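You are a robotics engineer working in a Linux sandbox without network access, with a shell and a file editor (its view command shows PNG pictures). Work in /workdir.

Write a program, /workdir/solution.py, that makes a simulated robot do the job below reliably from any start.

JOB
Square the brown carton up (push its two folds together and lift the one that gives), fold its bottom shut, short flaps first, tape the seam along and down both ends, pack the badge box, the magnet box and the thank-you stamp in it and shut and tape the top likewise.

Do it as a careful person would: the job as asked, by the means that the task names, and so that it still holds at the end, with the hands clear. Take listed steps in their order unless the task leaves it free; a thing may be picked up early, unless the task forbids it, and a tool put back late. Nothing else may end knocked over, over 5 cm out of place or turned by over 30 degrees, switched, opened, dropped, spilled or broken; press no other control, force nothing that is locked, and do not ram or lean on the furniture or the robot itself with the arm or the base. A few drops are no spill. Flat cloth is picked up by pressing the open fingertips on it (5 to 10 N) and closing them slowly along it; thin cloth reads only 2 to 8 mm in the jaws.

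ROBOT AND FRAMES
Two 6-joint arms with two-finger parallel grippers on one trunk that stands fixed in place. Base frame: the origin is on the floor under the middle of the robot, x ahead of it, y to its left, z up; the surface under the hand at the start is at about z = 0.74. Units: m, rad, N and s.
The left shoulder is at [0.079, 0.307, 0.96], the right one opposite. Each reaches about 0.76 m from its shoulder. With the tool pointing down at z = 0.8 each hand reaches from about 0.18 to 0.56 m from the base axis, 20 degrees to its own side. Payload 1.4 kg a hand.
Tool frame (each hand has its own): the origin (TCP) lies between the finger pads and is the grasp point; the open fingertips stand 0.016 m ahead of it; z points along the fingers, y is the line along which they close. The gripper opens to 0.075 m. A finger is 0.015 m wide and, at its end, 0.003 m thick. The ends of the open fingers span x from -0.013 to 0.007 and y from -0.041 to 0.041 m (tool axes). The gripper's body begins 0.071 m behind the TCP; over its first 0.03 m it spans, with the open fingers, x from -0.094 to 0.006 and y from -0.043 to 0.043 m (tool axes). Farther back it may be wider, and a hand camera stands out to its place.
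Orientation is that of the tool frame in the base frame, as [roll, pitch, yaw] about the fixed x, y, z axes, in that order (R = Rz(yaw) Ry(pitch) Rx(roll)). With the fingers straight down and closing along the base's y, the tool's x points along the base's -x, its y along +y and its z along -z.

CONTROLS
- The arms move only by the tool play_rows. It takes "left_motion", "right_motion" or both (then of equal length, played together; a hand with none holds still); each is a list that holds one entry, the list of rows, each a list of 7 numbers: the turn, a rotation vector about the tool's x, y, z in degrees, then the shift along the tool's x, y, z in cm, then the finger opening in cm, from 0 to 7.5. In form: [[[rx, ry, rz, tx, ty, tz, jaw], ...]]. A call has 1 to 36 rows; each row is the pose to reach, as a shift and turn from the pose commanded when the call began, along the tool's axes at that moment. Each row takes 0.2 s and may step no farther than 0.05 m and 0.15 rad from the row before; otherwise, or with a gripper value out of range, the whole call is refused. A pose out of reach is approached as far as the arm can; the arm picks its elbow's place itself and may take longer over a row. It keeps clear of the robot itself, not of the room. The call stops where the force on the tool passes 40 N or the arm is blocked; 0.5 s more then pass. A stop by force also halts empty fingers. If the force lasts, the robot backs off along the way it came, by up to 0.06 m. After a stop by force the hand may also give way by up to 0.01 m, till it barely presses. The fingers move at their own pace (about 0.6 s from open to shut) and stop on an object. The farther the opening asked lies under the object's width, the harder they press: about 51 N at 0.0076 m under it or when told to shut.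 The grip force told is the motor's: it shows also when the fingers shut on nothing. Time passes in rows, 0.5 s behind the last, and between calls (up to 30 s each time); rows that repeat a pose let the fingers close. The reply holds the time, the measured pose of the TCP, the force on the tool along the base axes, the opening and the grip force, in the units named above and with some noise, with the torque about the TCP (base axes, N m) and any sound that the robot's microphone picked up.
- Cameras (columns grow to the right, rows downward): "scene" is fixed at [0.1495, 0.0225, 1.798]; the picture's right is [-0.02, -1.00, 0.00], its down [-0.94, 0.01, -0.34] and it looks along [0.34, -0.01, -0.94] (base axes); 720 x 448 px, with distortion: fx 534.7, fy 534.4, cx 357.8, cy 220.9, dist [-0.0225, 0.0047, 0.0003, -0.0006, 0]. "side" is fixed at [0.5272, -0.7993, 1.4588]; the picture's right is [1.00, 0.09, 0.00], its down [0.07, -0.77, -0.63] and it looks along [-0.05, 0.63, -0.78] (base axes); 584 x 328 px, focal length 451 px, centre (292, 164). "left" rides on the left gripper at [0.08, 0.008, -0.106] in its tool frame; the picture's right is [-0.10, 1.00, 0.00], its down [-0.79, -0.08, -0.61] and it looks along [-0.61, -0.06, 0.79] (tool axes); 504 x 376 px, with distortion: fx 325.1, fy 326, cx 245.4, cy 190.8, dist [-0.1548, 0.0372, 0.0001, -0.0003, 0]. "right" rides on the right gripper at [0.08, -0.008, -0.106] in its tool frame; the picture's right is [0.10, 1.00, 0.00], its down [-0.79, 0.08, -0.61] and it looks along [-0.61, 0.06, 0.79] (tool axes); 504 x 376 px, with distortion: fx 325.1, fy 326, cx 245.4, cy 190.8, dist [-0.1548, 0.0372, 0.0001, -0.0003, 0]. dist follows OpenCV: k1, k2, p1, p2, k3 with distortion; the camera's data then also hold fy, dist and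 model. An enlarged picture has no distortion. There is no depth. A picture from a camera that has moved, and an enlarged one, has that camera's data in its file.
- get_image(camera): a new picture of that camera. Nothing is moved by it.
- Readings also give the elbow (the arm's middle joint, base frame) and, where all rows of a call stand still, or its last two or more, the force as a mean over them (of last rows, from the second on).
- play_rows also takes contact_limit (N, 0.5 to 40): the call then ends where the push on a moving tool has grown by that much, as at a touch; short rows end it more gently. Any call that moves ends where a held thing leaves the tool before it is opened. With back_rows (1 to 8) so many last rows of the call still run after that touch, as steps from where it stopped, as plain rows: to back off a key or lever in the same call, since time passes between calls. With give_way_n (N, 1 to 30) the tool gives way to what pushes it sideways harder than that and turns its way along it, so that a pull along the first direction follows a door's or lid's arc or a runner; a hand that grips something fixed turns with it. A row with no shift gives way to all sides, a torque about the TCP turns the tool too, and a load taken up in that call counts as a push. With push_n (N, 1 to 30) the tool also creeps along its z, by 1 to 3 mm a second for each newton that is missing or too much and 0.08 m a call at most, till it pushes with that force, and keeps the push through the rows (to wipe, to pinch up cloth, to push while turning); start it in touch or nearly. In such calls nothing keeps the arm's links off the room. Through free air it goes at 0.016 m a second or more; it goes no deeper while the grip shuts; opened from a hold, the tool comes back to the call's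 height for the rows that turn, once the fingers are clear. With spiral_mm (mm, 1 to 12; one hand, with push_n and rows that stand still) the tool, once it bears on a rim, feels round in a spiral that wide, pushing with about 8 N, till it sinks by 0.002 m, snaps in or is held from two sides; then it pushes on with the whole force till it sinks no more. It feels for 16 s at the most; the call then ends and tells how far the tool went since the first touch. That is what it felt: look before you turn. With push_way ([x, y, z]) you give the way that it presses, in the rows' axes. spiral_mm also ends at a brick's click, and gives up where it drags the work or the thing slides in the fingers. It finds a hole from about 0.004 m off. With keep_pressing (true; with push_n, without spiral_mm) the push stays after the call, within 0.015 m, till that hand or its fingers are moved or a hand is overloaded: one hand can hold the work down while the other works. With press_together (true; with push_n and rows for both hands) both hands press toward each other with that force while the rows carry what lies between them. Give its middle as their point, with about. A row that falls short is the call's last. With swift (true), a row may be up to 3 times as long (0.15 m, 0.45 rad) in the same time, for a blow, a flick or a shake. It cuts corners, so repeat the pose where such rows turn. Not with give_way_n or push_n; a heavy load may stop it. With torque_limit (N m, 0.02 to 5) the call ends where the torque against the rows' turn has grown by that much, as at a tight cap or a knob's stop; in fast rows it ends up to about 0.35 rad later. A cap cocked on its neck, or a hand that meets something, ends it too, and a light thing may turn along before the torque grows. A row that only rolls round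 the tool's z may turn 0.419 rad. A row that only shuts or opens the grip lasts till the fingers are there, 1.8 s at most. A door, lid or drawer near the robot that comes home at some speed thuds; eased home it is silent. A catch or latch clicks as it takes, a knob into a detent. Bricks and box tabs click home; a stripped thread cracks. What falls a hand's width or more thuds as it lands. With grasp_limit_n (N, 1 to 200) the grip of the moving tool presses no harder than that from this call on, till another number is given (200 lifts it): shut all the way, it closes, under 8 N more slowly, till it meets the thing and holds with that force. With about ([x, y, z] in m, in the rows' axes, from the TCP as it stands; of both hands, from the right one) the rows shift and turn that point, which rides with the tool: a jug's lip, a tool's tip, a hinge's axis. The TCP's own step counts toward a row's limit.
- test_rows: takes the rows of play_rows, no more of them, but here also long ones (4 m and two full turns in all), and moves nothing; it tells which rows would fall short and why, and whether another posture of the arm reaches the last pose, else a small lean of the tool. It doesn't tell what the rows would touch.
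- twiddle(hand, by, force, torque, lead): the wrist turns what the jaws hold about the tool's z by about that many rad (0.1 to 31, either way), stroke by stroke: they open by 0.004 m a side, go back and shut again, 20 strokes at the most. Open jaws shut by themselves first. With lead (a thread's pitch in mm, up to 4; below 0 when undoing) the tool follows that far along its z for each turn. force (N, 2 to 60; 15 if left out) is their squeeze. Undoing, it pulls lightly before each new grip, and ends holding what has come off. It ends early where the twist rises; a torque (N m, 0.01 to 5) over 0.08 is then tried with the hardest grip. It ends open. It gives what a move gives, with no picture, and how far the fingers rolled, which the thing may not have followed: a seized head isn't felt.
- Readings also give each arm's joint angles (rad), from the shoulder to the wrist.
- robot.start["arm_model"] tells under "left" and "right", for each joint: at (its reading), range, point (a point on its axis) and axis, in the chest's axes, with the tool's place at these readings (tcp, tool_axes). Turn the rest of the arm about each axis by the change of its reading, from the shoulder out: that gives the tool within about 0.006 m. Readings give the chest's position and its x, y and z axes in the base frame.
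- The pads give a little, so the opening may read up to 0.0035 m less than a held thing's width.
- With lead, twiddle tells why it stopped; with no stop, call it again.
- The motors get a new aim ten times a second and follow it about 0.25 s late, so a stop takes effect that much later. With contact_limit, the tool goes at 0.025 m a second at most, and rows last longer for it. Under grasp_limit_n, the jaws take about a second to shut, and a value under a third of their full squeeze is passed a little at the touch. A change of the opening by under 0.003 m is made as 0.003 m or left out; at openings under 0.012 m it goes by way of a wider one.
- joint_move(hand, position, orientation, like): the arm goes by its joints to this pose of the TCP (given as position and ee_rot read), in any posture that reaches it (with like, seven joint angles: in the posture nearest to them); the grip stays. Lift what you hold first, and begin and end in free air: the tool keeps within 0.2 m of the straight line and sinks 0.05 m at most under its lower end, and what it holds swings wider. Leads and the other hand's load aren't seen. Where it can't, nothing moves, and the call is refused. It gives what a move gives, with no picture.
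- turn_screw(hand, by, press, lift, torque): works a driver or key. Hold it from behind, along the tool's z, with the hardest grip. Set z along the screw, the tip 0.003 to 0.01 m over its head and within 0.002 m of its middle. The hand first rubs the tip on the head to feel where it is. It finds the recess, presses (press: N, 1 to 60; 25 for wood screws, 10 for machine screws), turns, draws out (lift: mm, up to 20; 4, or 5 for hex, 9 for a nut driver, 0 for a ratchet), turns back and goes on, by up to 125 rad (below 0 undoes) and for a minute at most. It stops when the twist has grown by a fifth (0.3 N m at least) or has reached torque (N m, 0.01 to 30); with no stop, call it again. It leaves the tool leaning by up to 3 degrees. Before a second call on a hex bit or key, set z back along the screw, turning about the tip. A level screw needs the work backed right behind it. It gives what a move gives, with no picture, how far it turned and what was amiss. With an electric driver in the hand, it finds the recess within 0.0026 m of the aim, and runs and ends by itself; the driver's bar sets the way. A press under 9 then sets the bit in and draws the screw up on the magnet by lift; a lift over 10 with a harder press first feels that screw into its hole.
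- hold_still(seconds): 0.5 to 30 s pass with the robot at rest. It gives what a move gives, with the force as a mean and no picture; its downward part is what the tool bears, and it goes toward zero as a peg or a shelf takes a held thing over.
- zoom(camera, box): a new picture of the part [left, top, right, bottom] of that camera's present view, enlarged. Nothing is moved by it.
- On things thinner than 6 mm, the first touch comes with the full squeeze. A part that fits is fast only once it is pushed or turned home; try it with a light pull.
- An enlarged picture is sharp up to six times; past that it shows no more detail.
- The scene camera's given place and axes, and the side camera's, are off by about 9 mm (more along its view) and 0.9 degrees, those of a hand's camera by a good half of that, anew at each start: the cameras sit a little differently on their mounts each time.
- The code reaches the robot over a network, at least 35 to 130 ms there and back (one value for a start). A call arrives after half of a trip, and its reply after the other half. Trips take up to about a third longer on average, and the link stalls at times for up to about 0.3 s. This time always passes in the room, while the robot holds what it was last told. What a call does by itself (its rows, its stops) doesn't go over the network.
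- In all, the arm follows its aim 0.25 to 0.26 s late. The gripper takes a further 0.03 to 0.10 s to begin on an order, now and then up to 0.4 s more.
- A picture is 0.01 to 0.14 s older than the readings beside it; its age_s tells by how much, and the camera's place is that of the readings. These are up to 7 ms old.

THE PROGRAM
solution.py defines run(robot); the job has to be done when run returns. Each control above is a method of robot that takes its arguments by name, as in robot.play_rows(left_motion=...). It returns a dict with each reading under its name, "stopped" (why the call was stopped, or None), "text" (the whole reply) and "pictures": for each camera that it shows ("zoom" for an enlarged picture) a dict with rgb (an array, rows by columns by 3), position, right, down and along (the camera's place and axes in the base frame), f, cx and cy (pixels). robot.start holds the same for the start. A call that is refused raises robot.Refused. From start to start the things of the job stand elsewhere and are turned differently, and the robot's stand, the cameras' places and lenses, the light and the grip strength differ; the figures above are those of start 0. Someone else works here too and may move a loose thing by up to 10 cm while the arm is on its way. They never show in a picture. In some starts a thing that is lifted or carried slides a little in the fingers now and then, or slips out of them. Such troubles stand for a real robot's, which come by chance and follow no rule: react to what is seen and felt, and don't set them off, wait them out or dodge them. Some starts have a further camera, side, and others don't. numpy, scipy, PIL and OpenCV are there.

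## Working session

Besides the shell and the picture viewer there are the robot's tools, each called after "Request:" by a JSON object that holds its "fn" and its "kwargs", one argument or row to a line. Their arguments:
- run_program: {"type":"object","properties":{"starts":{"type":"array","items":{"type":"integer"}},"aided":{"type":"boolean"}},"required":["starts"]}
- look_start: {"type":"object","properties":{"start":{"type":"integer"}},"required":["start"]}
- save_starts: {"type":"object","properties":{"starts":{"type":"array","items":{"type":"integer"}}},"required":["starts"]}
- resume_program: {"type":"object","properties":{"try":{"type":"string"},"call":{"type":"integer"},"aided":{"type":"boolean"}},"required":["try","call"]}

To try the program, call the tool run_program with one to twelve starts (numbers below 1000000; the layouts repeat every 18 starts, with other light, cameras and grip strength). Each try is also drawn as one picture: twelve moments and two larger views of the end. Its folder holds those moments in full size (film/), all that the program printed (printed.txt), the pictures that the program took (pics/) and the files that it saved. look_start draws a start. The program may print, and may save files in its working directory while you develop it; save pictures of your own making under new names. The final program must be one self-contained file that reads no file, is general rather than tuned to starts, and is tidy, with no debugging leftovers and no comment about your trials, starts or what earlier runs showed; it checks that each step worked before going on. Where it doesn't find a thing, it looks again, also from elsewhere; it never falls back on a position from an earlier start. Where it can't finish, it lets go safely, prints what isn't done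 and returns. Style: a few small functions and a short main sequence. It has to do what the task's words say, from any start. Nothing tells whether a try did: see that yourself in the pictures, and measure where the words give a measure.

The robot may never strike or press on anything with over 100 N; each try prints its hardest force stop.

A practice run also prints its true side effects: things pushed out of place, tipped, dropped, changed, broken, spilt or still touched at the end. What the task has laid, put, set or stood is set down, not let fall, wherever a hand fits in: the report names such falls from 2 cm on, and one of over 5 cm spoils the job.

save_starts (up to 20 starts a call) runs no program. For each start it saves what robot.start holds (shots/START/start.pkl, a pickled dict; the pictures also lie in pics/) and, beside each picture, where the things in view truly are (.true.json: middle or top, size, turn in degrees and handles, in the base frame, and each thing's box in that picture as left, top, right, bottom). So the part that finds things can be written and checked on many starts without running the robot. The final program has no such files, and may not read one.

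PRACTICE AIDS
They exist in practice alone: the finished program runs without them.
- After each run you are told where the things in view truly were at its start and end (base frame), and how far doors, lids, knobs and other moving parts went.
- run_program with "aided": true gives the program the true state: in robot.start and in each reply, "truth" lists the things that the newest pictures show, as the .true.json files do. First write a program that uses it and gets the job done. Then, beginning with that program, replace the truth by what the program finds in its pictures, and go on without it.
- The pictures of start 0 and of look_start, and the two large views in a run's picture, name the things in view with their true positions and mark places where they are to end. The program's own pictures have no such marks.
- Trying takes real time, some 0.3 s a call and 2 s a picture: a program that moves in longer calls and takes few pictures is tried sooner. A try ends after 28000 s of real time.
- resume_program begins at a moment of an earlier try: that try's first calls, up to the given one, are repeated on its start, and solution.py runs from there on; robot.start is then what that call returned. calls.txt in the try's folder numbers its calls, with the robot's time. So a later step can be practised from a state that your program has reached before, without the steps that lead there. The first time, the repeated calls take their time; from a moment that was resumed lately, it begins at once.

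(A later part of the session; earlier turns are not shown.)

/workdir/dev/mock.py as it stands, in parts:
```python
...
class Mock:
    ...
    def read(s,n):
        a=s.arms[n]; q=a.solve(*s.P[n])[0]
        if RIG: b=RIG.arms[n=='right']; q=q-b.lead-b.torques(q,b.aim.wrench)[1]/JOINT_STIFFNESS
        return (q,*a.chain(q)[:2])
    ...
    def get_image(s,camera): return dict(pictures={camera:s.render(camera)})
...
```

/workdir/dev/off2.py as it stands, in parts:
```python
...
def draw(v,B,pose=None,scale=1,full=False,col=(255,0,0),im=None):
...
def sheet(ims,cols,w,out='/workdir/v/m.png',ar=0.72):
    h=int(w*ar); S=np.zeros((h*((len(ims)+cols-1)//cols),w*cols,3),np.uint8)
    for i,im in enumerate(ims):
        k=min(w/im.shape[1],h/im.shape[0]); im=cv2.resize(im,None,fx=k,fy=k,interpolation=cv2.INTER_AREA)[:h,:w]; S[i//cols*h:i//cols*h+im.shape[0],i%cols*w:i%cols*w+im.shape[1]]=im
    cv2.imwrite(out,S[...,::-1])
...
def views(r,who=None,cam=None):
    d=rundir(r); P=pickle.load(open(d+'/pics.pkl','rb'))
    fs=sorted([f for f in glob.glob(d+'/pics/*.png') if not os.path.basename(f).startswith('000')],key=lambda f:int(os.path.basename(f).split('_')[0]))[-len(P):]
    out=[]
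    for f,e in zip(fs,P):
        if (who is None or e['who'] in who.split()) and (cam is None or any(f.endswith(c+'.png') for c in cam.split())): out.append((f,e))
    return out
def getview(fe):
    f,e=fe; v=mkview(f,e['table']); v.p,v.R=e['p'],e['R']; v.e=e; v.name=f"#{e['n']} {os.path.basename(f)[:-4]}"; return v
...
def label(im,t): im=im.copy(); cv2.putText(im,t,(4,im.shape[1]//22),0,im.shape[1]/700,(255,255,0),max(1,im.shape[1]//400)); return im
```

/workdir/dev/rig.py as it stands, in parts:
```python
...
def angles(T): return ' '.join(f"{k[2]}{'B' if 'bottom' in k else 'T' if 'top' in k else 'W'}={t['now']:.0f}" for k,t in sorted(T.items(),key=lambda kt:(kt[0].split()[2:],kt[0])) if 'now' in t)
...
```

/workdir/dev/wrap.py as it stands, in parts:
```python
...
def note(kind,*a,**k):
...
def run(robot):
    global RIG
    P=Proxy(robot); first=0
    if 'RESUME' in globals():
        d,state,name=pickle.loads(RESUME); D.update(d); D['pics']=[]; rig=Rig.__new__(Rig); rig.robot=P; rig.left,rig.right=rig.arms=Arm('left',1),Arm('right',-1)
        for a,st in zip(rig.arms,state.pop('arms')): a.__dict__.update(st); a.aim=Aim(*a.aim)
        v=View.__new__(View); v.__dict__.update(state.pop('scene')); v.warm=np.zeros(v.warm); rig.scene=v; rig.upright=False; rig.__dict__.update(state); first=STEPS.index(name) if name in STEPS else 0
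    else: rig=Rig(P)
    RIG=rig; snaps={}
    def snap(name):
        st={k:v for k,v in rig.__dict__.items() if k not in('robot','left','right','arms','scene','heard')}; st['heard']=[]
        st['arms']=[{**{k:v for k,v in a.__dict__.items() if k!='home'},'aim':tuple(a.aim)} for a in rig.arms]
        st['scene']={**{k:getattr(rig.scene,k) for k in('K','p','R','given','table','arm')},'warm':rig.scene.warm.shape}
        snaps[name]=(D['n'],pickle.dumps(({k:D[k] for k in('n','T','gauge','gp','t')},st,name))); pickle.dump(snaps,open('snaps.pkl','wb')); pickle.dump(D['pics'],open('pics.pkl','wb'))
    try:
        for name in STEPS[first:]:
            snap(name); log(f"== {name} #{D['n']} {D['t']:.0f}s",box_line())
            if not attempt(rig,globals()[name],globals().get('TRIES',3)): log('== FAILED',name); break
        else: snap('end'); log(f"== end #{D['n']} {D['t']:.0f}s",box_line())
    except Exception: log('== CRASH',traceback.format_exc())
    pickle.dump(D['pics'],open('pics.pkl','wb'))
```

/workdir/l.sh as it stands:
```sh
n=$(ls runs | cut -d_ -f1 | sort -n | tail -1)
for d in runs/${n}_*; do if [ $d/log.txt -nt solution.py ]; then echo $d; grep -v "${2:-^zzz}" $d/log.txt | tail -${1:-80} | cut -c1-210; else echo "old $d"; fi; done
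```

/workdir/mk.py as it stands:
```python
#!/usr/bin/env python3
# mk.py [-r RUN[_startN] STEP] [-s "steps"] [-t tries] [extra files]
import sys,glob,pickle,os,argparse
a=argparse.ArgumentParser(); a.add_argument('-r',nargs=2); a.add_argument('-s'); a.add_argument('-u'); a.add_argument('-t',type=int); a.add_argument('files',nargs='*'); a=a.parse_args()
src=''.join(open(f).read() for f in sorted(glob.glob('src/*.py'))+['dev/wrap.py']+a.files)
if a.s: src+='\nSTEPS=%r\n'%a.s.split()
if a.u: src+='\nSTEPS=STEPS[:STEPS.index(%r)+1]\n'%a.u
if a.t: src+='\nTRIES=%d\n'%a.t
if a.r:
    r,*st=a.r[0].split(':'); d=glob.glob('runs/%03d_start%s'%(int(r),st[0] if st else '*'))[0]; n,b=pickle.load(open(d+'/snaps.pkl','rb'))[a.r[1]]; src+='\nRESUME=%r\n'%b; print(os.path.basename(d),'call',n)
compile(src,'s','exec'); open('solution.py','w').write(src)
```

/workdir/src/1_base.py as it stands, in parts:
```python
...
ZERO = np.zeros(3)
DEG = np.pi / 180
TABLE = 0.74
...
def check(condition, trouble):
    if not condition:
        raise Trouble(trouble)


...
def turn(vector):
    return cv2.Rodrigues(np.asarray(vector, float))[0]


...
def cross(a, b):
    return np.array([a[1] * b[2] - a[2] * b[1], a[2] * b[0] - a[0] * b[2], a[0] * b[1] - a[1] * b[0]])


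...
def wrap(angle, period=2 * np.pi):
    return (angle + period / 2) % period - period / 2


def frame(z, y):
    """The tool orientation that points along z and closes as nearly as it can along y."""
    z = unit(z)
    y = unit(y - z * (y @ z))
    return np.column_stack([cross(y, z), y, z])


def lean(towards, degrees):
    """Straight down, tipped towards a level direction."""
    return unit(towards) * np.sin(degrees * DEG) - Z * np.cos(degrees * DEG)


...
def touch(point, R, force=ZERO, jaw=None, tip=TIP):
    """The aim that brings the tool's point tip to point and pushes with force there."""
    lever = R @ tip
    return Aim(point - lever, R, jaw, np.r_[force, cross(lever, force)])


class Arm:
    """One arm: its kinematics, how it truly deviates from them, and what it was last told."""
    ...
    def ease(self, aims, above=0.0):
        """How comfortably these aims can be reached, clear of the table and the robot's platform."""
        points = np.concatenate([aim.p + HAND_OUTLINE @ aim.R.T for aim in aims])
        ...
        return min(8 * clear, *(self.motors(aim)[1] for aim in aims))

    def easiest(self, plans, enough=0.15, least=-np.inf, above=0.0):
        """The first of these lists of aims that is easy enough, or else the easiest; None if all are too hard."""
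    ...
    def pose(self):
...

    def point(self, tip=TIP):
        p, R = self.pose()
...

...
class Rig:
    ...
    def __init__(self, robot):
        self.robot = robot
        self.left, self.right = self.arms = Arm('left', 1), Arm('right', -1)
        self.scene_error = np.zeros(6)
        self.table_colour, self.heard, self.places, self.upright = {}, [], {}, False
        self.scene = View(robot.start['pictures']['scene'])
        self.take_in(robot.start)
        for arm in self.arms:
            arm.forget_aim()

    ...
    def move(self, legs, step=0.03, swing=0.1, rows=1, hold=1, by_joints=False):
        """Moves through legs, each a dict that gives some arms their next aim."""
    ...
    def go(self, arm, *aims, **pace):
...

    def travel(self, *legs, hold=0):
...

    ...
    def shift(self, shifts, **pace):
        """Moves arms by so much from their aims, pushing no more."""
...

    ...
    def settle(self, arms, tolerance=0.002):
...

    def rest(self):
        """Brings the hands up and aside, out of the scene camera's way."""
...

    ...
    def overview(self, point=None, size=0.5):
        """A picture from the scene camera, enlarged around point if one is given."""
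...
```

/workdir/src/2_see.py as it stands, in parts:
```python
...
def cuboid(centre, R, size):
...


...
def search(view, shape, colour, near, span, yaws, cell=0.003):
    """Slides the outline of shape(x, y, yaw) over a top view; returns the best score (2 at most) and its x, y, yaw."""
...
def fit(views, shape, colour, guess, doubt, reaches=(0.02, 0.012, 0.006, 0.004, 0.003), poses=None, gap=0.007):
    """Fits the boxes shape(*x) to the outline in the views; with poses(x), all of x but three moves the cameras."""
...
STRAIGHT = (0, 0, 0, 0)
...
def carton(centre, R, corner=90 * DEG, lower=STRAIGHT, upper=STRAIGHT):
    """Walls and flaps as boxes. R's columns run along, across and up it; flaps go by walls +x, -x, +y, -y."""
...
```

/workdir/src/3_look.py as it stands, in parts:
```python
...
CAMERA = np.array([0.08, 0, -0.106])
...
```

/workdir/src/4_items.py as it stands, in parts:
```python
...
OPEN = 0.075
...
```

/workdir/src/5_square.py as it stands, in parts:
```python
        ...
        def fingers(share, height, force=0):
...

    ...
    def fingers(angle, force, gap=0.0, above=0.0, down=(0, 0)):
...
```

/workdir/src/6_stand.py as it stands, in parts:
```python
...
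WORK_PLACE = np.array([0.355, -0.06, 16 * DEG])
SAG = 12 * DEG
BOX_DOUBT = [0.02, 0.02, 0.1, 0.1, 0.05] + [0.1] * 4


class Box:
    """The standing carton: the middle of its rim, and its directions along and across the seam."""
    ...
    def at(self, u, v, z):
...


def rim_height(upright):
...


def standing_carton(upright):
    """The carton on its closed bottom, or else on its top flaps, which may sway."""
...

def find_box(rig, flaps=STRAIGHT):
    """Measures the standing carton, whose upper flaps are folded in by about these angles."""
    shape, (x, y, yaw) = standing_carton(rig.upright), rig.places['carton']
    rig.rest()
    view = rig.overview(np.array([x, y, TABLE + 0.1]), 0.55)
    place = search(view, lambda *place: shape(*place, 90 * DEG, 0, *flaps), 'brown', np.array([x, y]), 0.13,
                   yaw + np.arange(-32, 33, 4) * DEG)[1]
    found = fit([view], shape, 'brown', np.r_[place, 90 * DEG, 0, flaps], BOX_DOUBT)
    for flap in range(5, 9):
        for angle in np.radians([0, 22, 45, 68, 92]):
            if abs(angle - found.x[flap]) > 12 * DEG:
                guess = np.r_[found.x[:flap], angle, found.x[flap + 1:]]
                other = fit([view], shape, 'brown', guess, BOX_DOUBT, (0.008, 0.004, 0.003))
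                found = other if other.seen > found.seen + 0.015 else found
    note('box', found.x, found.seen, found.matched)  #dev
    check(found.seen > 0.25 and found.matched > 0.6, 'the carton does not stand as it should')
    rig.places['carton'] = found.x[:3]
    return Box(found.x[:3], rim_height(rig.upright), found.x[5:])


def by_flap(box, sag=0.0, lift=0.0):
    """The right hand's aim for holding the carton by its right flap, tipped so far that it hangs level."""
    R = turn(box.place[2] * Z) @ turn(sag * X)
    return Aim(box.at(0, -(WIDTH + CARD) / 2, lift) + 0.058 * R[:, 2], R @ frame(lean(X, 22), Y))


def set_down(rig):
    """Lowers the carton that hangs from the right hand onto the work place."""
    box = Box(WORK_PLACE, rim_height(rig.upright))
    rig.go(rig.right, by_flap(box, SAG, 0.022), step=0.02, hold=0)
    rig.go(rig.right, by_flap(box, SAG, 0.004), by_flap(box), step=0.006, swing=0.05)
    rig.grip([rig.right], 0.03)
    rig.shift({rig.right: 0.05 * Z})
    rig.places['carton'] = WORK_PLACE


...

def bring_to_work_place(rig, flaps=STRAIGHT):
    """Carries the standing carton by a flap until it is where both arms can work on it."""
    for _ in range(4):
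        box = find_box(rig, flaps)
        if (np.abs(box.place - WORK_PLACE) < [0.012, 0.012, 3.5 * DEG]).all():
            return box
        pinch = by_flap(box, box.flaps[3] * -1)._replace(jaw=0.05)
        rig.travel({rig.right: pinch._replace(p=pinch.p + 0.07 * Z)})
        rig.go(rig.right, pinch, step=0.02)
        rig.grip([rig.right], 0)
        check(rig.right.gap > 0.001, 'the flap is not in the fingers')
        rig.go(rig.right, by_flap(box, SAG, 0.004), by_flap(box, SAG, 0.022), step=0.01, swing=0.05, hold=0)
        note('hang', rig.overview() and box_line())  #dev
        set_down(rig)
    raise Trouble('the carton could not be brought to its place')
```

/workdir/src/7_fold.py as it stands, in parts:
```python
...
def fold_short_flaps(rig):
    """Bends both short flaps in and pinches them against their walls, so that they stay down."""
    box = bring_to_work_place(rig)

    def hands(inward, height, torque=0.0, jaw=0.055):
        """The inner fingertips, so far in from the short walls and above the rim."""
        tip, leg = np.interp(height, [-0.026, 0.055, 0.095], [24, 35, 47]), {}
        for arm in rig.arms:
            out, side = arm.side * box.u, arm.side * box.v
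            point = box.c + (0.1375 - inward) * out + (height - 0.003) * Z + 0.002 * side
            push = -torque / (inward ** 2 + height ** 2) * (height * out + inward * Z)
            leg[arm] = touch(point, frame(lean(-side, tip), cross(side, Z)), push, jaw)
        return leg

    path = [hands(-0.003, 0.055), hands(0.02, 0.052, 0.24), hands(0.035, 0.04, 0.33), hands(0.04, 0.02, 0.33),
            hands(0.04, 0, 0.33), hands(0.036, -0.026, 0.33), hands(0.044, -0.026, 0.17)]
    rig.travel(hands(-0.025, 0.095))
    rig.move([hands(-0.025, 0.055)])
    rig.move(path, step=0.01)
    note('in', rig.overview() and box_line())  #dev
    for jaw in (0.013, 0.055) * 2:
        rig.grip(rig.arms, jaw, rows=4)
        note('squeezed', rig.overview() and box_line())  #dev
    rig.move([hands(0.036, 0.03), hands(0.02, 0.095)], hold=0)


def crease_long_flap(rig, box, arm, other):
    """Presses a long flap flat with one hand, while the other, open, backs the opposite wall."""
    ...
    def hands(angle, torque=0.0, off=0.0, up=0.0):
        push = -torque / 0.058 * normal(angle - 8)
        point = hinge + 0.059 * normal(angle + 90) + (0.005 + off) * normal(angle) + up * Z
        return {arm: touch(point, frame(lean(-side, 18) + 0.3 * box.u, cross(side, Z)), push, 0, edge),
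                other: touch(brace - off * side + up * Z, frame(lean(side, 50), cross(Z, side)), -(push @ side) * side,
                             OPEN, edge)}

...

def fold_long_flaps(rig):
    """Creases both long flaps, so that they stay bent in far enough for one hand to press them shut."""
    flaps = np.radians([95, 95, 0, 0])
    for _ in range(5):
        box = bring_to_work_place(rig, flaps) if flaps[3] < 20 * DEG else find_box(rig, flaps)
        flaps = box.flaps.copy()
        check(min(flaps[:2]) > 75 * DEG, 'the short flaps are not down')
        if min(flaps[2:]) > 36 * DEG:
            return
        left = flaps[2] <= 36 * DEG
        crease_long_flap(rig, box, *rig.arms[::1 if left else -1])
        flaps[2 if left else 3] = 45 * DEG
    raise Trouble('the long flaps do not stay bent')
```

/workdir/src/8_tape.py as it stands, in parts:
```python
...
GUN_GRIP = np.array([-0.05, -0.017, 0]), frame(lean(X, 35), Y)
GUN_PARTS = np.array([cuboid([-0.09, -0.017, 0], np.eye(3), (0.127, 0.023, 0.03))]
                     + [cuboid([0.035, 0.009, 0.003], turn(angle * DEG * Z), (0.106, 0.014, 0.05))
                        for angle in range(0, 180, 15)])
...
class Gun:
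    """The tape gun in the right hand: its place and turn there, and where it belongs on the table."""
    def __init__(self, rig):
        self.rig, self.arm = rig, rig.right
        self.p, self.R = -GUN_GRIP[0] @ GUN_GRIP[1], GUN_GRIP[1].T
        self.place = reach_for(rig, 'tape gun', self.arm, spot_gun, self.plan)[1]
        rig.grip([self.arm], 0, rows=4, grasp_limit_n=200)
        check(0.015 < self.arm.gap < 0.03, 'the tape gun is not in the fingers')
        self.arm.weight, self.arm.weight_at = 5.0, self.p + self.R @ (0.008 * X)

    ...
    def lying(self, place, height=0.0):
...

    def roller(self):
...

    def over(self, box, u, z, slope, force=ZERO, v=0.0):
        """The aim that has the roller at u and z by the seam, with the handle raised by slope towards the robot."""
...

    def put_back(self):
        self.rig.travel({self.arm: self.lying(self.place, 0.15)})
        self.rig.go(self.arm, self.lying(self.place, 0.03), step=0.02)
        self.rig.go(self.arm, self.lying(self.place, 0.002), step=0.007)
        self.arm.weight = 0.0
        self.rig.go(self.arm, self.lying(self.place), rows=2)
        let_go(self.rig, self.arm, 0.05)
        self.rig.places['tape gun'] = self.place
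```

Request:
{"fn": "resume_program", "kwargs": {
  "try": "064_start5",
  "call": 203,
  "aided": true
}}

```text
start 5: the program ran to its end; ended at 405 s after 53 calls; force stops 0; side effects: none; picture: runs/065_start5/film.png
truly, at the start (base frame, m): badge box middle [0.568, 0.063, 0.755], turned -179.0 degrees; brown carton inside top [0.39, -0.209, 0.818], turned -117.0 degrees; magnet box middle [0.428, 0.013, 0.757], turned 23.0 degrees; thank-you stamp middle [0.595, -0.097, 0.752], turned -149.0 degrees; brown carton back wall middle [0.362, -0.363, 0.751], turned to 178.0 degrees (shut 90.0, open 0.0); brown carton back bottom flap middle [0.283, -0.323, 0.751], turned to 0.0 degrees (shut 90.0, open 0.0); brown carton right wall middle [0.346, -0.395, 0.744], turned to 2.0 degrees (shut 90.0, open 0.0); brown carton right bottom flap middle [0.27, -0.356, 0.744], turned to -0.0 degrees (shut 90.0, open 0.0); brown carton back top flap middle [0.441, -0.403, 0.751], turned to 0.0 degrees (shut 90.0, open 0.0); brown carton right top flap middle [0.421, -0.433, 0.744], turned to -0.0 degrees (shut 90.0, open 0.0); brown carton front bottom flap middle [0.35, -0.189, 0.742], turned to 0.0 degrees (shut 90.0, open 0.0); brown carton left wall middle [0.446, -0.198, 0.748], turned to 2.0 degrees (shut 90.0, open 0.0); brown carton left bottom flap middle [0.37, -0.16, 0.748], turned to 0.0 degrees (shut 90.0, open 0.0); brown carton front top flap middle [0.509, -0.27, 0.742], turned to 0.0 degrees (shut 90.0, open 0.0); brown carton left top flap middle [0.521, -0.237, 0.748], turned to 0.0 degrees (shut 90.0, open 0.0); teal tape gun middle [0.556, -0.662, 0.769], turned 19.0 degrees
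truly, at the end (base frame, m): brown carton middle [0.34, 0.013, 0.866], turned -164.0 degrees; badge box middle [0.388, 0.323, 0.755], turned 180.0 degrees; brown carton inside top [0.361, -0.061, 0.911], turned -164.0 degrees; magnet box middle [0.283, 0.323, 0.757], turned 12.0 degrees; thank-you stamp middle [0.487, 0.32, 0.752], turned -179.0 degrees; brown carton back bottom flap middle [0.369, -0.11, 0.944], turned to 46.2 degrees (shut 90.0, open 0.0); brown carton back wall middle [0.376, -0.136, 0.866], turned to 92.6 degrees (shut 90.0, open 0.0); brown carton right bottom flap middle [0.287, -0.084, 0.909], turned to 95.7 degrees (shut 90.0, open 0.0); brown carton right wall middle [0.251, -0.093, 0.866], turned to 87.4 degrees (shut 90.0, open 0.0); brown carton front bottom flap middle [0.339, 0.013, 0.955], turned to -0.1 degrees (shut 90.0, open 0.0); brown carton back top flap middle [0.376, -0.136, 0.778], turned to 0.7 degrees (shut 90.0, open 0.0); brown carton left bottom flap middle [0.428, -0.04, 0.909], turned to 96.6 degrees (shut 90.0, open 0.0); brown carton right top flap middle [0.25, -0.093, 0.782], turned to 0.0 degrees (shut 90.0, open 0.0); brown carton left wall middle [0.465, -0.031, 0.866], turned to 87.4 degrees (shut 90.0, open 0.0)
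truly, parts that move: brown carton back wall turns from 90 (shut) to 0 (open) degrees: 178 at the start, 89.5 to 178 on the way, 92.6 at the end; brown carton back bottom flap turns from 90 (shut) to 0 (open) degrees: 0 at the start, -9.3 to 90.5 on the way, 46.2 at the end; brown carton right wall turns from 90 (shut) to 0 (open) degrees: 2 at the start, 2 to 90.5 on the way, 87.4 at the end; brown carton right bottom flap turns from 90 (shut) to 0 (open) degrees: -0 at the start, -0 to 166.3 on the way, 95.7 at the end; brown carton back top flap turns from 90 (shut) to 0 (open) degrees: 0 at the start, 0 to 1.4 on the way, 0.7 at the end; brown carton right top flap turns from 90 (shut) to 0 (open) degrees: -0 at the start, -0 to -0 on the way, 0 at the end; brown carton front bottom flap turns from 90 (shut) to 0 (open) degrees: 0 at the start, -0.3 to 0.1 on the way, -0.1 at the end; brown carton left wall turns from 90 (shut) to 0 (open) degrees: 2 at the start, 2 to 90.5 on the way, 87.4 at the end
```

```bash
cd /workdir && ./l.sh 90 "pic \|rest\|set_down\|bring_to"
```

```text
runs/065_start5
== fold_long_flaps #203 324s C[356 -62 866] el-90 az20 W88 B97/96/0/-5 T0/0/0/1
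  box [355 -65] [20 88 -1 95 95 69 -6] 0.7 0.94 true C[356 -62 866] el-90 az20 W88 B97/96/0/-5 T0/0/0/1
  hang C[355 -65 889] el-88 az20 W88 B97/96/0/-9 T0/0/0/1
  box [354 -64] [16 90 0 95 95 69 -6] 0.75 0.95 true C[355 -61 866] el-90 az16 W89 B97/96/0/-5 T0/0/0/1
#217 348s crease_long_flap |l[316 54 933] e[-5 3 -6]2d F[0 0 2] g75 |r[387 -184 1008] e[-1 -2 -4]1d F[-2 0 -2] g0 C[355 -61 866] el-90 az16 W89 B97/96/0/-5 T0/0/0/1
#218 349s crease_long_flap |l[322 29 891] e[-6 3 -8]2d F[-1 2 0] g75 |r[380 -157 970] e[-1 -1 -2]1d F[3 0 1] g0 C[356 -60 866] el-90 az16 W89 B97/96/0/-5 T0/0/0/1
#219 351s crease_long_flap |l[329 19 895] e[-2 2 -5]1d F[-3 8 0] g75 |r[371 -126 968] e[-3 4 -3]2d F[0 -6 1] g0 C[356 -62 867] el-89 az16 W89 B97/96/0/18 T0/0/-1/1
  long 18 0.35 22 57
#220 353s crease_long_flap |l[330 20 895] e[-1 2 -4]1d F[-2 8 0] g75 |r[371 -120 960] e[3 -9 -2]2d F[2 -7 4] g0 C[354 -62 866] el-89 az16 W87 B97/96/0/25 T0/0/0/1
  long 40 0.3 31 51
#221 354s crease_long_flap |l[330 20 894] e[-1 2 -5]1d F[-4 8 0] g75 |r[366 -119 951] e[1 -14 -5]4d F[3 -8 6] g0 C[354 -62 866] el-90 az16 W87 B97/96/0/33 T0/0/0/1
  long 49 0.42 40 44
#222 355s crease_long_flap |l[330 20 894] e[-1 2 -5]1d F[-3 7 0] g75 |r[363 -107 940] e[-1 -8 -9]3d F[2 -7 6] g0 C[354 -62 866] el-90 az16 W87 B97/96/0/56 T0/0/0/1
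  long 58 0.56 61 45
#223 357s crease_long_flap |l[330 19 895] e[-1 2 -5]1d F[-3 5 0] g75 |r[362 -101 925] e[0 -11 -5]3d F[1 -3 11] g0 C[354 -62 866] el-90 az16 W87 B97/96/0/81 T0/0/0/1
  long 79 0.52 83 45
#224 358s crease_long_flap |l[329 19 894] e[-1 2 -6]1d F[-2 3 -1] g75 |r[362 -99 919] e[1 -12 3]3d F[-1 -2 18] g0 C[354 -62 866] el-90 az16 W87 B97/96/0/90 T0/0/0/1
  long 92 0.46 90 45
#225 360s crease_long_flap |l[324 40 900] e[1 -1 0]0d F[1 -1 0] g75 |r[377 -146 978] e[-1 0 -2]1d F[1 0 -2] g0 C[353 -61 866] el-90 az16 W87 B97/96/0/46 T0/0/0/1
  box [353 -63] [16 88 0 95 95 70 92] 0.84 0.97 true C[353 -61 866] el-90 az16 W87 B97/96/0/46 T0/0/0/1
== gun_test #227 363s C[353 -61 866] el-90 az16 W87 B97/96/0/46 T0/0/0/1
  box [353 -63] [16 88 0 95 95 69 92] 0.84 0.97 true C[353 -61 866] el-90 az16 W87 B97/96/0/46 T0/0/0/1
#230 368s reach_for |r[453 -693 838] e[-10 11 0]1d F[-2 1 0] g75 C[353 -61 866] el-90 az16 W87 B97/96/0/46 T0/0/0/1
  item tape gun [546 -665] err [-5 -4] 0
#232 371s reach_for |r[500 -684 759] e[-12 11 3]0d F[0 0 1] g75 C[353 -61 866] el-90 az16 W87 B97/96/0/46 T0/0/0/1
#233 373s __init__ |r[503 -688 755] e[-10 7 -1]2d F[0 -1 2] g22 C[353 -61 866] el-90 az16 W87 B97/96/0/46 T0/0/0/1
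  gun in hand [14 0 3] [ 0.3  0.7 -1.1] roller true [166 -673 -145] read [154 -668 -146] al 0
#236 376s gun_test |r[481 -662 893] e[-31 32 -13]1d F[1 -2 -4] g22 C[353 -61 866] el-90 az16 W87 B97/96/0/46 T0/0/0/1
  gun in hand [12 1 0] [ 0.  0. -1.] roller true [151 -642 -6] read [141 -638 -7] al 0
#239 381s gun_test |r[458 -338 1068] e[76 -40 -59]33d F[3 -4 -3] g22 C[353 -61 866] el-90 az16 W87 B97/96/0/46 T0/0/0/1
  gun in hand [13 1 3] [ 0.9  0.9 -0.6] roller true [178 -373 52] read [169 -367 58] al 24
#242 384s gun_test |r[336 -150 1164] e[0 2 6]1d F[1 -2 -2] g22 C[353 -61 866] el-90 az16 W87 B97/96/0/46 T0/0/0/1
  gun in hand [13 2 1] [ 0.9  0.9 -0.2] roller true [58 -96 76] read [50 -96 85] al 50
#245 386s gun_test |r[427 -19 1180] e[-2 1 4]1d F[-4 -1 -6] g22 C[353 -61 866] el-90 az16 W87 B97/96/0/46 T0/0/0/1
  gun in hand [12 3 1] [ 0.6  0.8 -0.3] roller true [134 4 74] read [128 4 84] al 65
#248 390s gun_test |r[478 -350 1101] e[95 -52 -56]42d F[-4 3 -7] g22 C[353 -61 866] el-90 az16 W87 B97/96/0/46 T0/0/0/1
#249 394s put_back |r[483 -660 895] e[-30 34 -11]1d F[0 -1 -3] g22 C[353 -61 866] el-90 az16 W87 B97/96/0/46 T0/0/0/1
#250 396s put_back |r[498 -680 789] e[-14 14 3]1d F[-1 3 -2] g22 C[353 -61 866] el-90 az16 W87 B97/96/0/46 T0/0/0/1
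#251 397s put_back |r[501 -684 766] e[-12 11 8]1d F[-1 1 -2] g22 C[353 -61 866] el-90 az16 W87 B97/96/0/46 T0/0/0/1
#252 399s put_back |r[499 -685 755] e[-13 9 0]1d F[-1 1 0] g22 C[353 -61 866] el-90 az16 W87 B97/96/0/46 T0/0/0/1
#253 401s let_go |r[500 -684 755] e[-13 10 0]1d F[-1 1 0] g50 C[353 -61 866] el-90 az16 W87 B97/96/0/46 T0/0/0/1
#254 402s let_go |r[494 -674 827] e[-18 20 -9]1d F[0 0 -1] g50 C[353 -61 866] el-90 az16 W87 B97/96/0/46 T0/0/0/1
== end #256 405s C[353 -61 866] el-90 az16 W87 B97/96/0/46 T0/0/0/1
```

```bash
cd /workdir && cat > /tmp/a.py <<'E'
exec(open('dev/off2.py').read())
from scipy.optimize import least_squares
def mine(e,p): g,gp=e['gauge']; return gp+[*g[:2],0]+turn(g[2]*Z)@(np.array(p)-gp)
def gun_true(e):
    G=e['T']['teal tape gun']; c=np.array(G['centre']); Gz=turn(e['gauge'][0][2]*Z); R0=Gz.T@e['arms'][1][1]@GUN_GRIP[1].T
    def res(w):
        R=turn(w)@R0; return np.r_[(R@[-0.0935,-0.017,0]-np.array(G['handles'][0])+c)/0.0005,wrap(np.arctan2(R[1,0],R[0,0])/DEG-G['yaw'],180)/0.3,(np.arccos(R[2,2])/DEG-G['tilt'])/0.3,w/0.3]
    return mine(e,c),Gz@turn(least_squares(res,np.zeros(3)).x)@R0
ims=[]
V=[getview(f) for f in views(65,'st reach_for')]
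print([v.name for v in V])
for i in (0,1,3,7,2,4,8,10):
    v=V[i]; c,R=gun_true(v.e); ims.append(label(draw(v,c+GUN_PARTS@R.T),v.name))
sheet(ims,4,480,ar=0.8)
E
sed -i 's/\[0-8\]/[0-8]/' dev/off2.py; python3 /tmp/a.py
```

```text
['#231 275_right', '#234 278_right', '#235 279_zoom', '#237 281_right', '#238 282_zoom', '#240 284_right', '#241 285_zoom', '#243 287_right', '#244 288_zoom', '#246 291_right', '#247 292_zoom']
```

View /workdir/v/m.png

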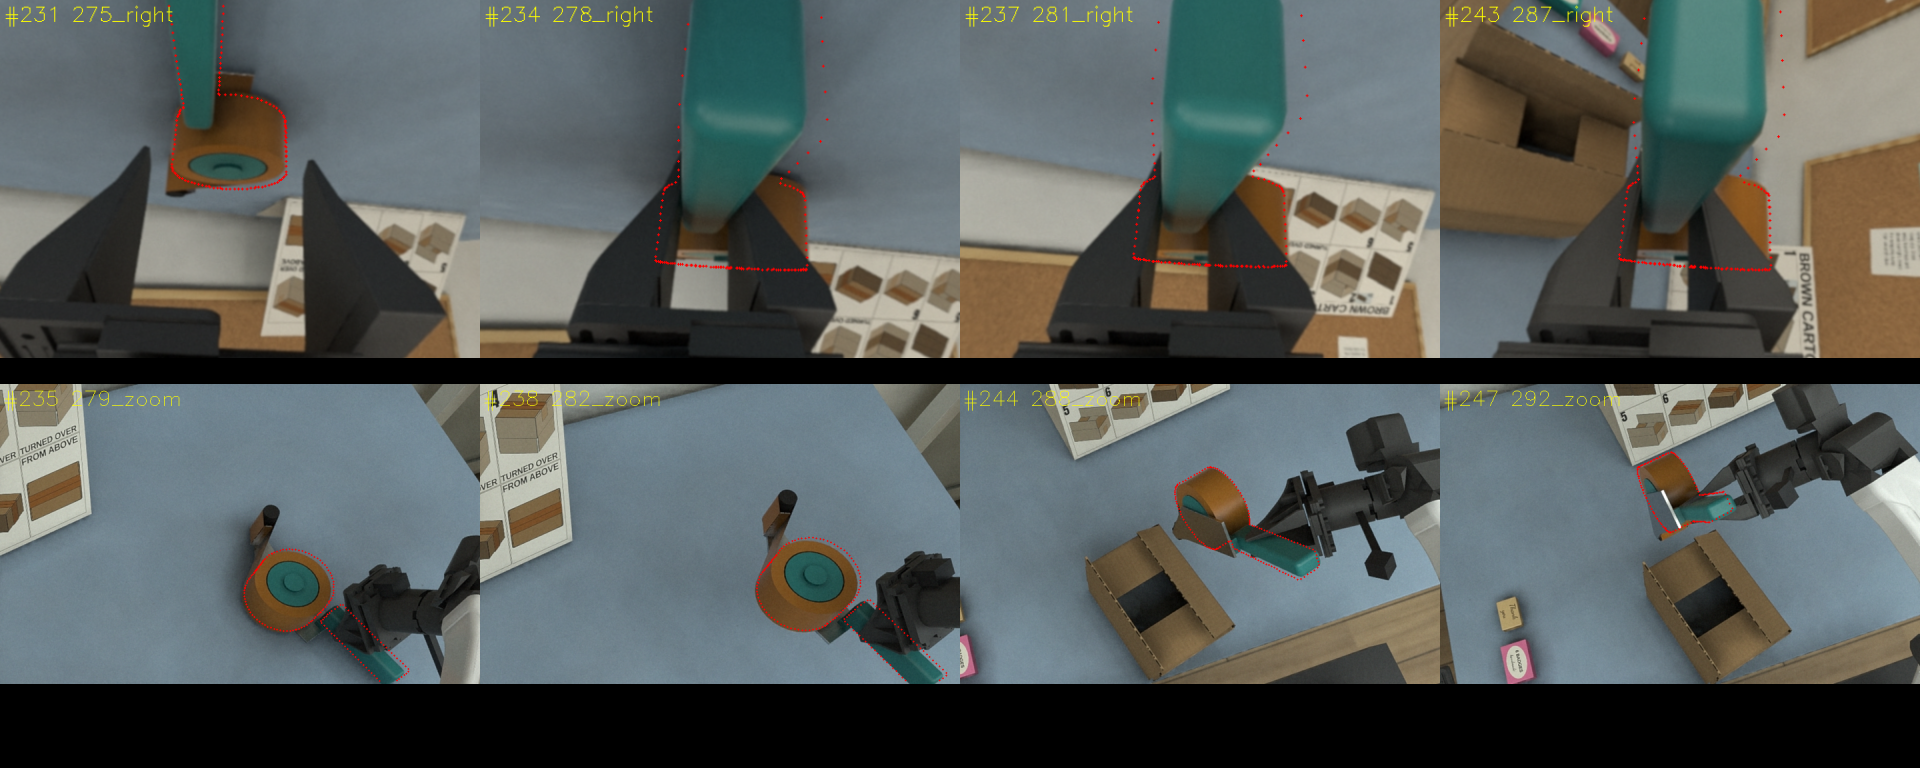

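```bash
cd /workdir && cat >> /tmp/a.py <<'E'
def parts(d):
    return np.array([cuboid([-0.09+d[0], -0.017+d[1], d[2]], np.eye(3), (0.127+d[3], 0.023+d[4], 0.03+d[5]))]+[cuboid([0.035+d[6], 0.009+d[7], 0.003+d[8]], turn(a*DEG*Z), (0.106+d[9], 0.014, 0.05+d[10])) for a in range(0,180,15)])
for i in (0,2,4,6,8,10):
    v=V[i]; c,R=gun_true(v.e)
    f=fit([v],lambda *x:c+R@np.array(x[:3])+parts(x[3:])@R.T,'o',np.zeros(14),[0.003]*3+[0.003]*11,(0.008,0.006,0.004,0.003),gap=0.005)
    print(v.name,np.round(f.x*1000,1),round(f.seen,2),round(f.matched,2))
E
python3 /tmp/a.py
```

```text
['#231 275_right', '#234 278_right', '#235 279_zoom', '#237 281_right', '#238 282_zoom', '#240 284_right', '#241 285_zoom', '#243 287_right', '#244 288_zoom', '#246 291_right', '#247 292_zoom']
#231 275_right [-0.9 -1.5 -1.7 -0.  -1.2 -0.2 -0.  -1.9 -0.2 -0.9 -0.3 -1.4  1.1 -1.1] 0.8 0.96
#235 279_zoom [ 0.7  2.  -1.3  0.8  0.5 -0.3  1.5 -2.8 -2.  -0.   1.5 -1.   1.3 -0.6] 0.52 0.91
#238 282_zoom [ 0.4  1.4 -1.1  1.  -0.1  0.2  1.7 -2.8 -2.3 -0.6  1.5 -1.3  0.5 -1.5] 0.58 0.98
#241 285_zoom [ 0.3 -0.1  0.6  0.4  0.3  0.2 -0.2 -0.6 -0.5 -0.1 -0.3  0.3 -0.3 -4.7] 0.66 0.82
#244 288_zoom [-0.3  0.2  1.  -0.2  1.2  1.7  0.1 -0.6 -0.2 -0.1 -1.  -0.8 -0.3 -0.1] 0.61 0.92
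#247 292_zoom [-1.  -1.8  1.7 -0.8 -1.5  2.3  0.4 -3.6 -1.3 -0.2 -0.3 -0.6  2.8 -1.9] 0.68 0.91
```

```bash
cd /workdir && python3 - <<'E'
def sub(f,a,b):
    s=open(f).read(); assert a in s,(f,a); open(f,'w').write(s.replace(a,b,1))
s=open('src/6_stand.py').read()
a=s.index('    for flap in range(5, 9)'); b=s.index("    note('box'")
s=s[:a]+s[b:]
s=s.replace("BOX_DOUBT = [0.02, 0.02, 0.1, 0.1, 0.05] + [0.1] * 4\n","").replace("flaps], BOX_DOUBT)","flaps], [0.02, 0.02, 0.1, 0.1, 0.05] + [0.1] * 4)")
s=s.replace('''def find_box(rig, flaps=STRAIGHT):
    """Measures the standing carton, whose upper flaps are folded in by about these angles."""
    shape, (x, y, yaw) = standing_carton(rig.upright), rig.places['carton']
    rig.rest()
    view = rig.overview(np.array([x, y, TABLE + 0.1]), 0.55)
    place = search(view, lambda *place: shape(*place, 90 * DEG, 0, *flaps), 'brown', np.array([x, y]), 0.13,
                   yaw + np.arange(-32, 33, 4) * DEG)[1]
''','''def find_box(rig):
    """Measures the standing carton."""
    shape, (x, y, yaw), flaps = standing_carton(rig.upright), rig.places['carton'], np.radians(rig.flaps)
    rig.rest()
    view = rig.overview(np.array([x, y, TABLE + 0.1]), 0.55)
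    place = search(view, lambda *place: shape(*place, 90 * DEG, 0, *flaps), 'brown', np.array([x, y]), 0.13,
                   yaw + np.arange(-32, 33, 4) * DEG)[1]
''').replace('def bring_to_work_place(rig, flaps=STRAIGHT)','def bring_to_work_place(rig, slack=1.0)').replace('find_box(rig, flaps)','find_box(rig)').replace("< [0.012, 0.012, 3.5 * DEG]).all()","< slack * np.array([0.012, 0.012, 3.5 * DEG])).all()")
s=s.replace('''def by_flap(''','''def follow_box(rig, box):
    """Measures the shut carton again while the hands are on it."""
    guess = np.r_[box.place, 90 * DEG, 0, np.radians([95, 95, 90, 90])]
    found = fit([rig.overview(box.c, 0.5)], standing_carton(rig.upright), 'brown', guess,
                [0.008, 0.012, 0.04, 0.03, 0.15] + [0.01] * 4)
    note('box', found.x, found.seen, found.matched)  #dev
    return Box(found.x[:3], box.c[2]) if found.seen > 0.15 and found.matched > 0.7 else box


def by_flap(''')
open('src/6_stand.py','w').write(s)
sub('src/1_base.py',"""self.table_colour, self.heard, self.places, self.upright = {}, [], {}, False""","""self.table_colour, self.heard, self.places = {}, [], {}
        self.upright, self.flaps = False, [0, 0, 0, 0]""")
sub('dev/wrap.py',"rig.upright=False; ","rig.upright=False; rig.flaps=[95,95,0,0] if name=='fold_long_flaps' else [0,0,0,0]; ")
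s=open('src/7_fold.py').read()
s=s[:s.index('def fold_long_flaps')]+'''def fold_long_flaps(rig):
    """Creases both long flaps, so that they stay bent in far enough for one hand to press them shut."""
    for flap, arm, other, slack in ((2, rig.left, rig.right, 1), (3, rig.right, rig.left, 1.6)):
        crease_long_flap(rig, bring_to_work_place(rig, slack), arm, other)
        rig.flaps[flap] = 45
'''
s=s.replace('''             step=0.02, hold=0)

''','''             step=0.02, hold=0)
    check(78 < angle < 104, 'a long flap did not fold')

''').replace('''    rig.move([hands(0.036, 0.03), hands(0.02, 0.095)], hold=0)
''','''    rig.move([hands(0.036, 0.03), hands(0.02, 0.095)], hold=0)
    rig.flaps[:2] = 95, 95
''').replace("hinge + 0.059 *","hinge + 0.061 *")
open('src/7_fold.py','w').write(s)
s=open('src/8_tape.py').read()
s=s.replace("(0.127, 0.023, 0.03)","(0.127, 0.021, 0.028)").replace("[0.035, 0.009, 0.003], turn(angle * DEG * Z), (0.106, 0.014, 0.05)","[0.034, 0.008, 0.002], turn(angle * DEG * Z), (0.106, 0.014, 0.048)")
s=s.replace("        self.p, self.R = -GUN","        self.drag = np.zeros(2)\n        self.p, self.R = -GUN")
s=s.replace('''    def put_back(self):''','''    def measure(self):
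        """Finds how the gun has come to sit in the fingers."""
        p, R = self.arm.pose()

        def held(*x):
            turned = turn(self.R @ x[3:]) @ self.R
            return self.p + self.R @ (GUN_GRIP[0] + x[:3]) - turned @ GUN_GRIP[0], turned

        def shape(*x):
            return p + (held(*x)[0] + GUN_PARTS @ held(*x)[1].T) @ R.T

        found = fit([self.rig.overview(p, 0.45)], shape, 'brown or teal', np.zeros(6),
                    [0.015, 0.002, 0.005, 0.02, 0.08, 0.01], (0.025, 0.02, 0.012, 0.006, 0.004, 0.003), gap=0.005)
        note('held', np.round(found.x * ([1000] * 3 + [1 / DEG] * 3), 1), round(found.seen, 2), round(found.matched, 2))  #dev
        check(self.arm.gap > 0.015 and found.seen > 0.2 and found.matched > 0.6, 'the tape gun has slipped')
        self.p, self.R = held(*found.x)

    def roll(self, box, u, z, slope, facing, press):
        """Rolls on to u and z, pressing on a face that looks so many degrees from the far end towards the top."""
        normal = np.cos(facing * DEG) * box.u + np.sin(facing * DEG) * Z
        ways = np.array([cross(normal, box.v), box.v])
        self.rig.go(self.arm, self.over(box, u, z, slope, self.drag @ ways - press * normal), step=0.006, swing=0.05)
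        check(self.arm.gap > 0.015, 'the tape gun has slipped')
        miss = ways @ (box.at(u, 0, z) - self.roller())
        self.drag = np.clip(self.drag + 45 * miss, -3, 3)
        note('gun', self, box, round(1000 * u), round(1000 * z), press, np.round(self.drag, 1))  #dev
        return miss

    def put_back(self):''')
s+='''

# ---- taping

END = 0.122
TOP = 0.0115
DEPTH = -0.058


def pressing_hand(box, height, force, yaw, tilt):
    towards = turn(-yaw * DEG * Z) @ box.u
    return touch(box.at(-0.05, 0, height), frame(lean(towards, tilt), cross(Z, towards)), -force * Z, OPEN)


def hold_flaps(rig, box):
    """Presses both long flaps shut with the left hand's open fingers, one on each."""
    arm = rig.left
    rig.travel({arm: pressing_hand(box, 0.09, 0, 15, 30)})
    rig.go(arm, pressing_hand(box, 0.05, 0, 15, 30), step=0.015)
    rig.go(arm, pressing_hand(box, 0.032, 3, 15, 32), pressing_hand(box, 0.018, 9, 30, 40), step=0.007, swing=0.07, hold=0)
    for force in (12, 15, 18):
        rig.go(arm, pressing_hand(box, 0.004, force, 58, 55), swing=0.07, rows=2, hold=2)
        if arm.point()[2] < box.c[2] + 0.011:
            break
    check(-0.015 < arm.point()[2] - box.c[2] < 0.016, 'the long flaps do not go down')


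def back_far_wall(rig, box, force):
    """The left hand's aims above and against the far wall's upper edge."""
    def plan(yaw, tilt):
        R, flank = frame(lean(turn(-yaw * DEG * Z) @ box.u, tilt), box.v), np.array([0.005, 0, -0.008])
        return [touch(box.at(0.135, 0, 0.07), R, ZERO, OPEN, flank), touch(box.at(0.125, 0, 0), R, ZERO, OPEN, flank),
                touch(box.at(0.1135, 0, 0), R, -force * (box.u + 0.5 * Z), OPEN, flank)]
    return rig.left.easiest(plan(yaw, tilt) for tilt in range(25, 50, 5) for yaw in (20, 35, 50))


def tape_far_wall(rig, gun, box):
    """Starts the tape low on the far wall and rolls it up and a little way along the seam."""
    rig.go(gun.arm, gun.over(box, 0.15, 0.05, 68), gun.over(box, 0.147, DEPTH, 80), step=0.02, swing=0.07)
    rig.settle([gun.arm])
    for u, press in ((0.13, 0), (END, 2), (END, 4), (END, 5.5)):
        gun.roll(box, u, DEPTH, 80, 0, press)
    for z, slope in ((-0.045, 79), (-0.03, 76), (-0.016, 70), (-0.004, 63)):
        gun.roll(box, END, z, slope, 0, 5.5)
    for facing, slope in ((30, 58), (65, 55)):
        gun.roll(box, END - TOP + TOP * np.cos(facing * DEG), TOP * np.sin(facing * DEG), slope, facing, 3)
    for u in (0.103, 0.09, 0.077, 0.062):
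        gun.roll(box, u, TOP, 53, 90, 6.5)


def tape_near_wall(rig, gun, box):
    """Rolls over the near edge and down the wall, which the left hand backs, and cuts the tape there."""
    above, beside, against = back_far_wall(rig, box, 1)
    rig.travel({rig.left: above})
    rig.go(rig.left, beside, against, step=0.015)
    for u, z, slope, facing, press in ((-0.108, TOP, 47, 90, 5), (-0.12, 0.008, 45, 120, 1.5), (-0.13, 0, 43, 150, 0),
                                       (-0.127, -0.012, 42, 180, 0), (-END, -0.014, 42, 180, 2)):
        gun.roll(box, u, z, slope, facing, press)
    rig.move([{rig.left: back_far_wall(rig, box, 5)[2], gun.arm: gun.over(box, -END, -0.014, 42, 5 * box.u)}], rows=3)
    for z in (-0.02, -0.032, -0.045, DEPTH, DEPTH):
        gun.roll(box, -END, z, 42, 180, 6)
    rig.heard.clear()
    for slope in (52, 60, 66, 72, 78):
        gun.roll(box, -END, DEPTH, slope, 180, 5)
        if 'snap' in ' '.join(rig.heard):
            break
    rig.move([{rig.left: beside, gun.arm: gun.over(box, -0.14, DEPTH + 0.005, slope)}], step=0.006, rows=3, hold=0)
    rig.move([{rig.left: above, gun.arm: gun.over(box, -0.145, 0.05, 60)}], step=0.02, hold=0)


def lay_tape(rig, gun):
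    rig.go(gun.arm, gun.lying(gun.place, 0.03), gun.lying(gun.place, 0.15), step=0.02, hold=0)
    box = find_box(rig)
    rig.travel({gun.arm: gun.over(box, 0.03, 0.08, 50, v=-0.13)})
    hold_flaps(rig, box)
    gun.measure()
    box = follow_box(rig, box)
    tape_far_wall(rig, gun, box)
    rig.shift({rig.left: 0.025 * Z}, rows=3)
    rig.shift({rig.left: 0.12 * box.v + 0.02 * Z})
    rig.flaps[2:] = 90, 90
    box = follow_box(rig, box)
    for u in np.arange(0.047, -0.1, -0.0145):
        gun.roll(box, u, TOP, 48, 90, 7.5)
    box = follow_box(rig, box)
    tape_near_wall(rig, gun, box)
    rig.rest()


def tape(rig):
    gun = Gun(rig)
    try:
        lay_tape(rig, gun)
    finally:
        gun.put_back()
'''
open('src/8_tape.py','w').write(s)
E
cat > /tmp/t.py <<'E'
def side(rig):
    try: rig.robot.get_image(camera='side')
    except Exception: pass
def peek(rig):
    find_box(rig); side(rig)
E
cat > /tmp/a.py <<'E'
exec(open('dev/off2.py').read())
class R_: pass
rig=R_(); rig.left,rig.right=Arm('left',1),Arm('right',-1)
g=Gun.__new__(Gun); g.p,g.R=-GUN_GRIP[0]@GUN_GRIP[1],GUN_GRIP[1].T
for up in(0,1):
    box=Box(WORK_PLACE,rim_height(up))
    print([[round(rig.right.ease([g.over(box,u,0.08,50,v=v)]),2) for v in(-0.1,-0.13,-0.16)] for u in(0,0.03,0.06)])
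    P=back_far_wall(rig,box,5); print(rig.left.ease(P),P[0].R[:,2], (P[2].p+P[2].R@CAMERA-box.c)@np.array([box.u,box.v,Z]).T)
    print(np.round([rig.left.ease([pressing_hand(box,h,0,y,t)]) for h,y,t in((0.09,15,30),(0.05,15,30),(0.032,15,32),(0.018,30,40),(0.004,58,55))],2))
    print(np.round([rig.right.ease([g.over(box,*a)]) for a in((0.15,0.05,68),(0.147,DEPTH,80),(END,DEPTH,80),(-0.13,0,43),(-END,DEPTH,42),(-0.14,DEPTH,66),(-0.145,0.05,60))],2))
E
python3 /tmp/a.py; ./mk.py -r 64 fold_long_flaps -s "fold_long_flaps tape peek" -t 1 /tmp/t.py
```

```text
[[np.float64(-0.14), np.float64(-0.33), np.float64(-0.48)], [np.float64(0.02), np.float64(-0.18), np.float64(-0.36)], [np.float64(0.17), np.float64(-0.04), np.float64(-0.23)]]
0.3978745081453172 [ 0.473 -0.163 -0.866] [0.006 0.028 0.053]
[0.15 0.34 0.44 0.75 0.31]
[0.33 0.35 0.37 0.24 0.33 0.44 0.06]
[[np.float64(0.15), np.float64(-0.04), np.float64(-0.19)], [np.float64(0.31), np.float64(0.11), np.float64(-0.07)], [np.float64(0.42), np.float64(0.25), np.float64(0.06)]]
0.4424190760754543 [ 0.422 -0.029 -0.906] [0.006 0.014 0.059]
[0.47 0.62 0.46 0.17 0.12]
[0.37 0.37 0.37 0.29 0.05 0.41 0.3 ]
064_start5 call 203
```

```bash
cd /workdir && sed -i 's/gun.over(box, 0.03, 0.08, 50, v=-0.13)/gun.over(box, 0.06, 0.08, 52, v=-0.095)/' src/8_tape.py && ./mk.py -r 64 fold_long_flaps -s "fold_long_flaps tape peek" -t 1 /tmp/t.py
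```

```text
064_start5 call 203
```

Request:
{"fn": "resume_program", "kwargs": {
  "try": "064_start5",
  "call": 203,
  "aided": true
}}

```text
start 5: the program ran to its end; ended at 515 s after 112 calls; force stops 0; side effects: none; picture: runs/066_start5/film.png
truly, at the start (base frame, m): badge box middle [0.568, 0.063, 0.755], turned -179.0 degrees; brown carton inside top [0.39, -0.209, 0.818], turned -117.0 degrees; magnet box middle [0.428, 0.013, 0.757], turned 23.0 degrees; thank-you stamp middle [0.595, -0.097, 0.752], turned -149.0 degrees; brown carton back wall middle [0.362, -0.363, 0.751], turned to 178.0 degrees (shut 90.0, open 0.0); brown carton back bottom flap middle [0.283, -0.323, 0.751], turned to 0.0 degrees (shut 90.0, open 0.0); brown carton right wall middle [0.346, -0.395, 0.744], turned to 2.0 degrees (shut 90.0, open 0.0); brown carton right bottom flap middle [0.27, -0.356, 0.744], turned to -0.0 degrees (shut 90.0, open 0.0); brown carton back top flap middle [0.441, -0.403, 0.751], turned to 0.0 degrees (shut 90.0, open 0.0); brown carton right top flap middle [0.421, -0.433, 0.744], turned to -0.0 degrees (shut 90.0, open 0.0); brown carton front bottom flap middle [0.35, -0.189, 0.742], turned to 0.0 degrees (shut 90.0, open 0.0); brown carton left wall middle [0.446, -0.198, 0.748], turned to 2.0 degrees (shut 90.0, open 0.0); brown carton left bottom flap middle [0.37, -0.16, 0.748], turned to 0.0 degrees (shut 90.0, open 0.0); brown carton front top flap middle [0.509, -0.27, 0.742], turned to 0.0 degrees (shut 90.0, open 0.0); brown carton left top flap middle [0.521, -0.237, 0.748], turned to 0.0 degrees (shut 90.0, open 0.0); teal tape gun middle [0.556, -0.662, 0.769], turned 19.0 degrees
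truly, at the end (base frame, m): brown carton middle [0.337, -0.095, 0.866], turned 154.0 degrees; badge box middle [0.388, 0.323, 0.755], turned 180.0 degrees; brown carton inside top [0.303, -0.163, 0.911], turned 154.0 degrees; magnet box middle [0.283, 0.323, 0.757], turned 12.0 degrees; thank-you stamp middle [0.487, 0.32, 0.752], turned -179.0 degrees; brown carton back bottom flap middle [0.284, -0.208, 0.943], turned to 48.0 degrees (shut 90.0, open 0.0); brown carton back wall middle [0.271, -0.233, 0.866], turned to 89.0 degrees (shut 90.0, open 0.0); brown carton left bottom flap middle [0.37, -0.197, 0.909], turned to 96.2 degrees (shut 90.0, open 0.0); brown carton left wall middle [0.404, -0.214, 0.866], turned to 91.0 degrees (shut 90.0, open 0.0); brown carton front bottom flap middle [0.323, -0.122, 0.94], turned to 53.3 degrees (shut 90.0, open 0.0); brown carton right bottom flap middle [0.238, -0.131, 0.91], turned to 95.4 degrees (shut 90.0, open 0.0); brown carton back top flap middle [0.271, -0.233, 0.778], turned to 0.8 degrees (shut 90.0, open 0.0); brown carton right wall middle [0.204, -0.114, 0.866], turned to 91.0 degrees (shut 90.0, open 0.0); brown carton left top flap middle [0.404, -0.214, 0.782], turned to 0.0 degrees (shut 90.0, open 0.0); brown carton right top flap middle [0.204, -0.114, 0.782], turned to 0.4 degrees (shut 90.0, open 0.0); brown carton front top flap middle [0.337, -0.094, 0.778], turned to -0.5 degrees (shut 90.0, open 0.0)
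truly, parts that move: brown carton back wall turns from 90 (shut) to 0 (open) degrees: 178 at the start, 87.5 to 178 on the way, 89 at the end; brown carton back bottom flap turns from 90 (shut) to 0 (open) degrees: 0 at the start, -9.3 to 90.5 on the way, 48 at the end; brown carton right wall turns from 90 (shut) to 0 (open) degrees: 2 at the start, 2 to 92.5 on the way, 91 at the end; brown carton right bottom flap turns from 90 (shut) to 0 (open) degrees: -0 at the start, -0 to 95.9 on the way, 95.4 at the end; brown carton back top flap turns from 90 (shut) to 0 (open) degrees: 0 at the start, -1.6 to 3.2 on the way, 0.8 at the end; brown carton right top flap turns from 90 (shut) to 0 (open) degrees: -0 at the start, -0 to 0.4 on the way, 0.4 at the end; brown carton front bottom flap turns from 90 (shut) to 0 (open) degrees: 0 at the start, -0.1 to 90.5 on the way, 53.3 at the end; brown carton left wall turns from 90 (shut) to 0 (open) degrees: 2 at the start, 2 to 92.5 on the way, 91 at the end
peek: the carton does not stand as it should
```

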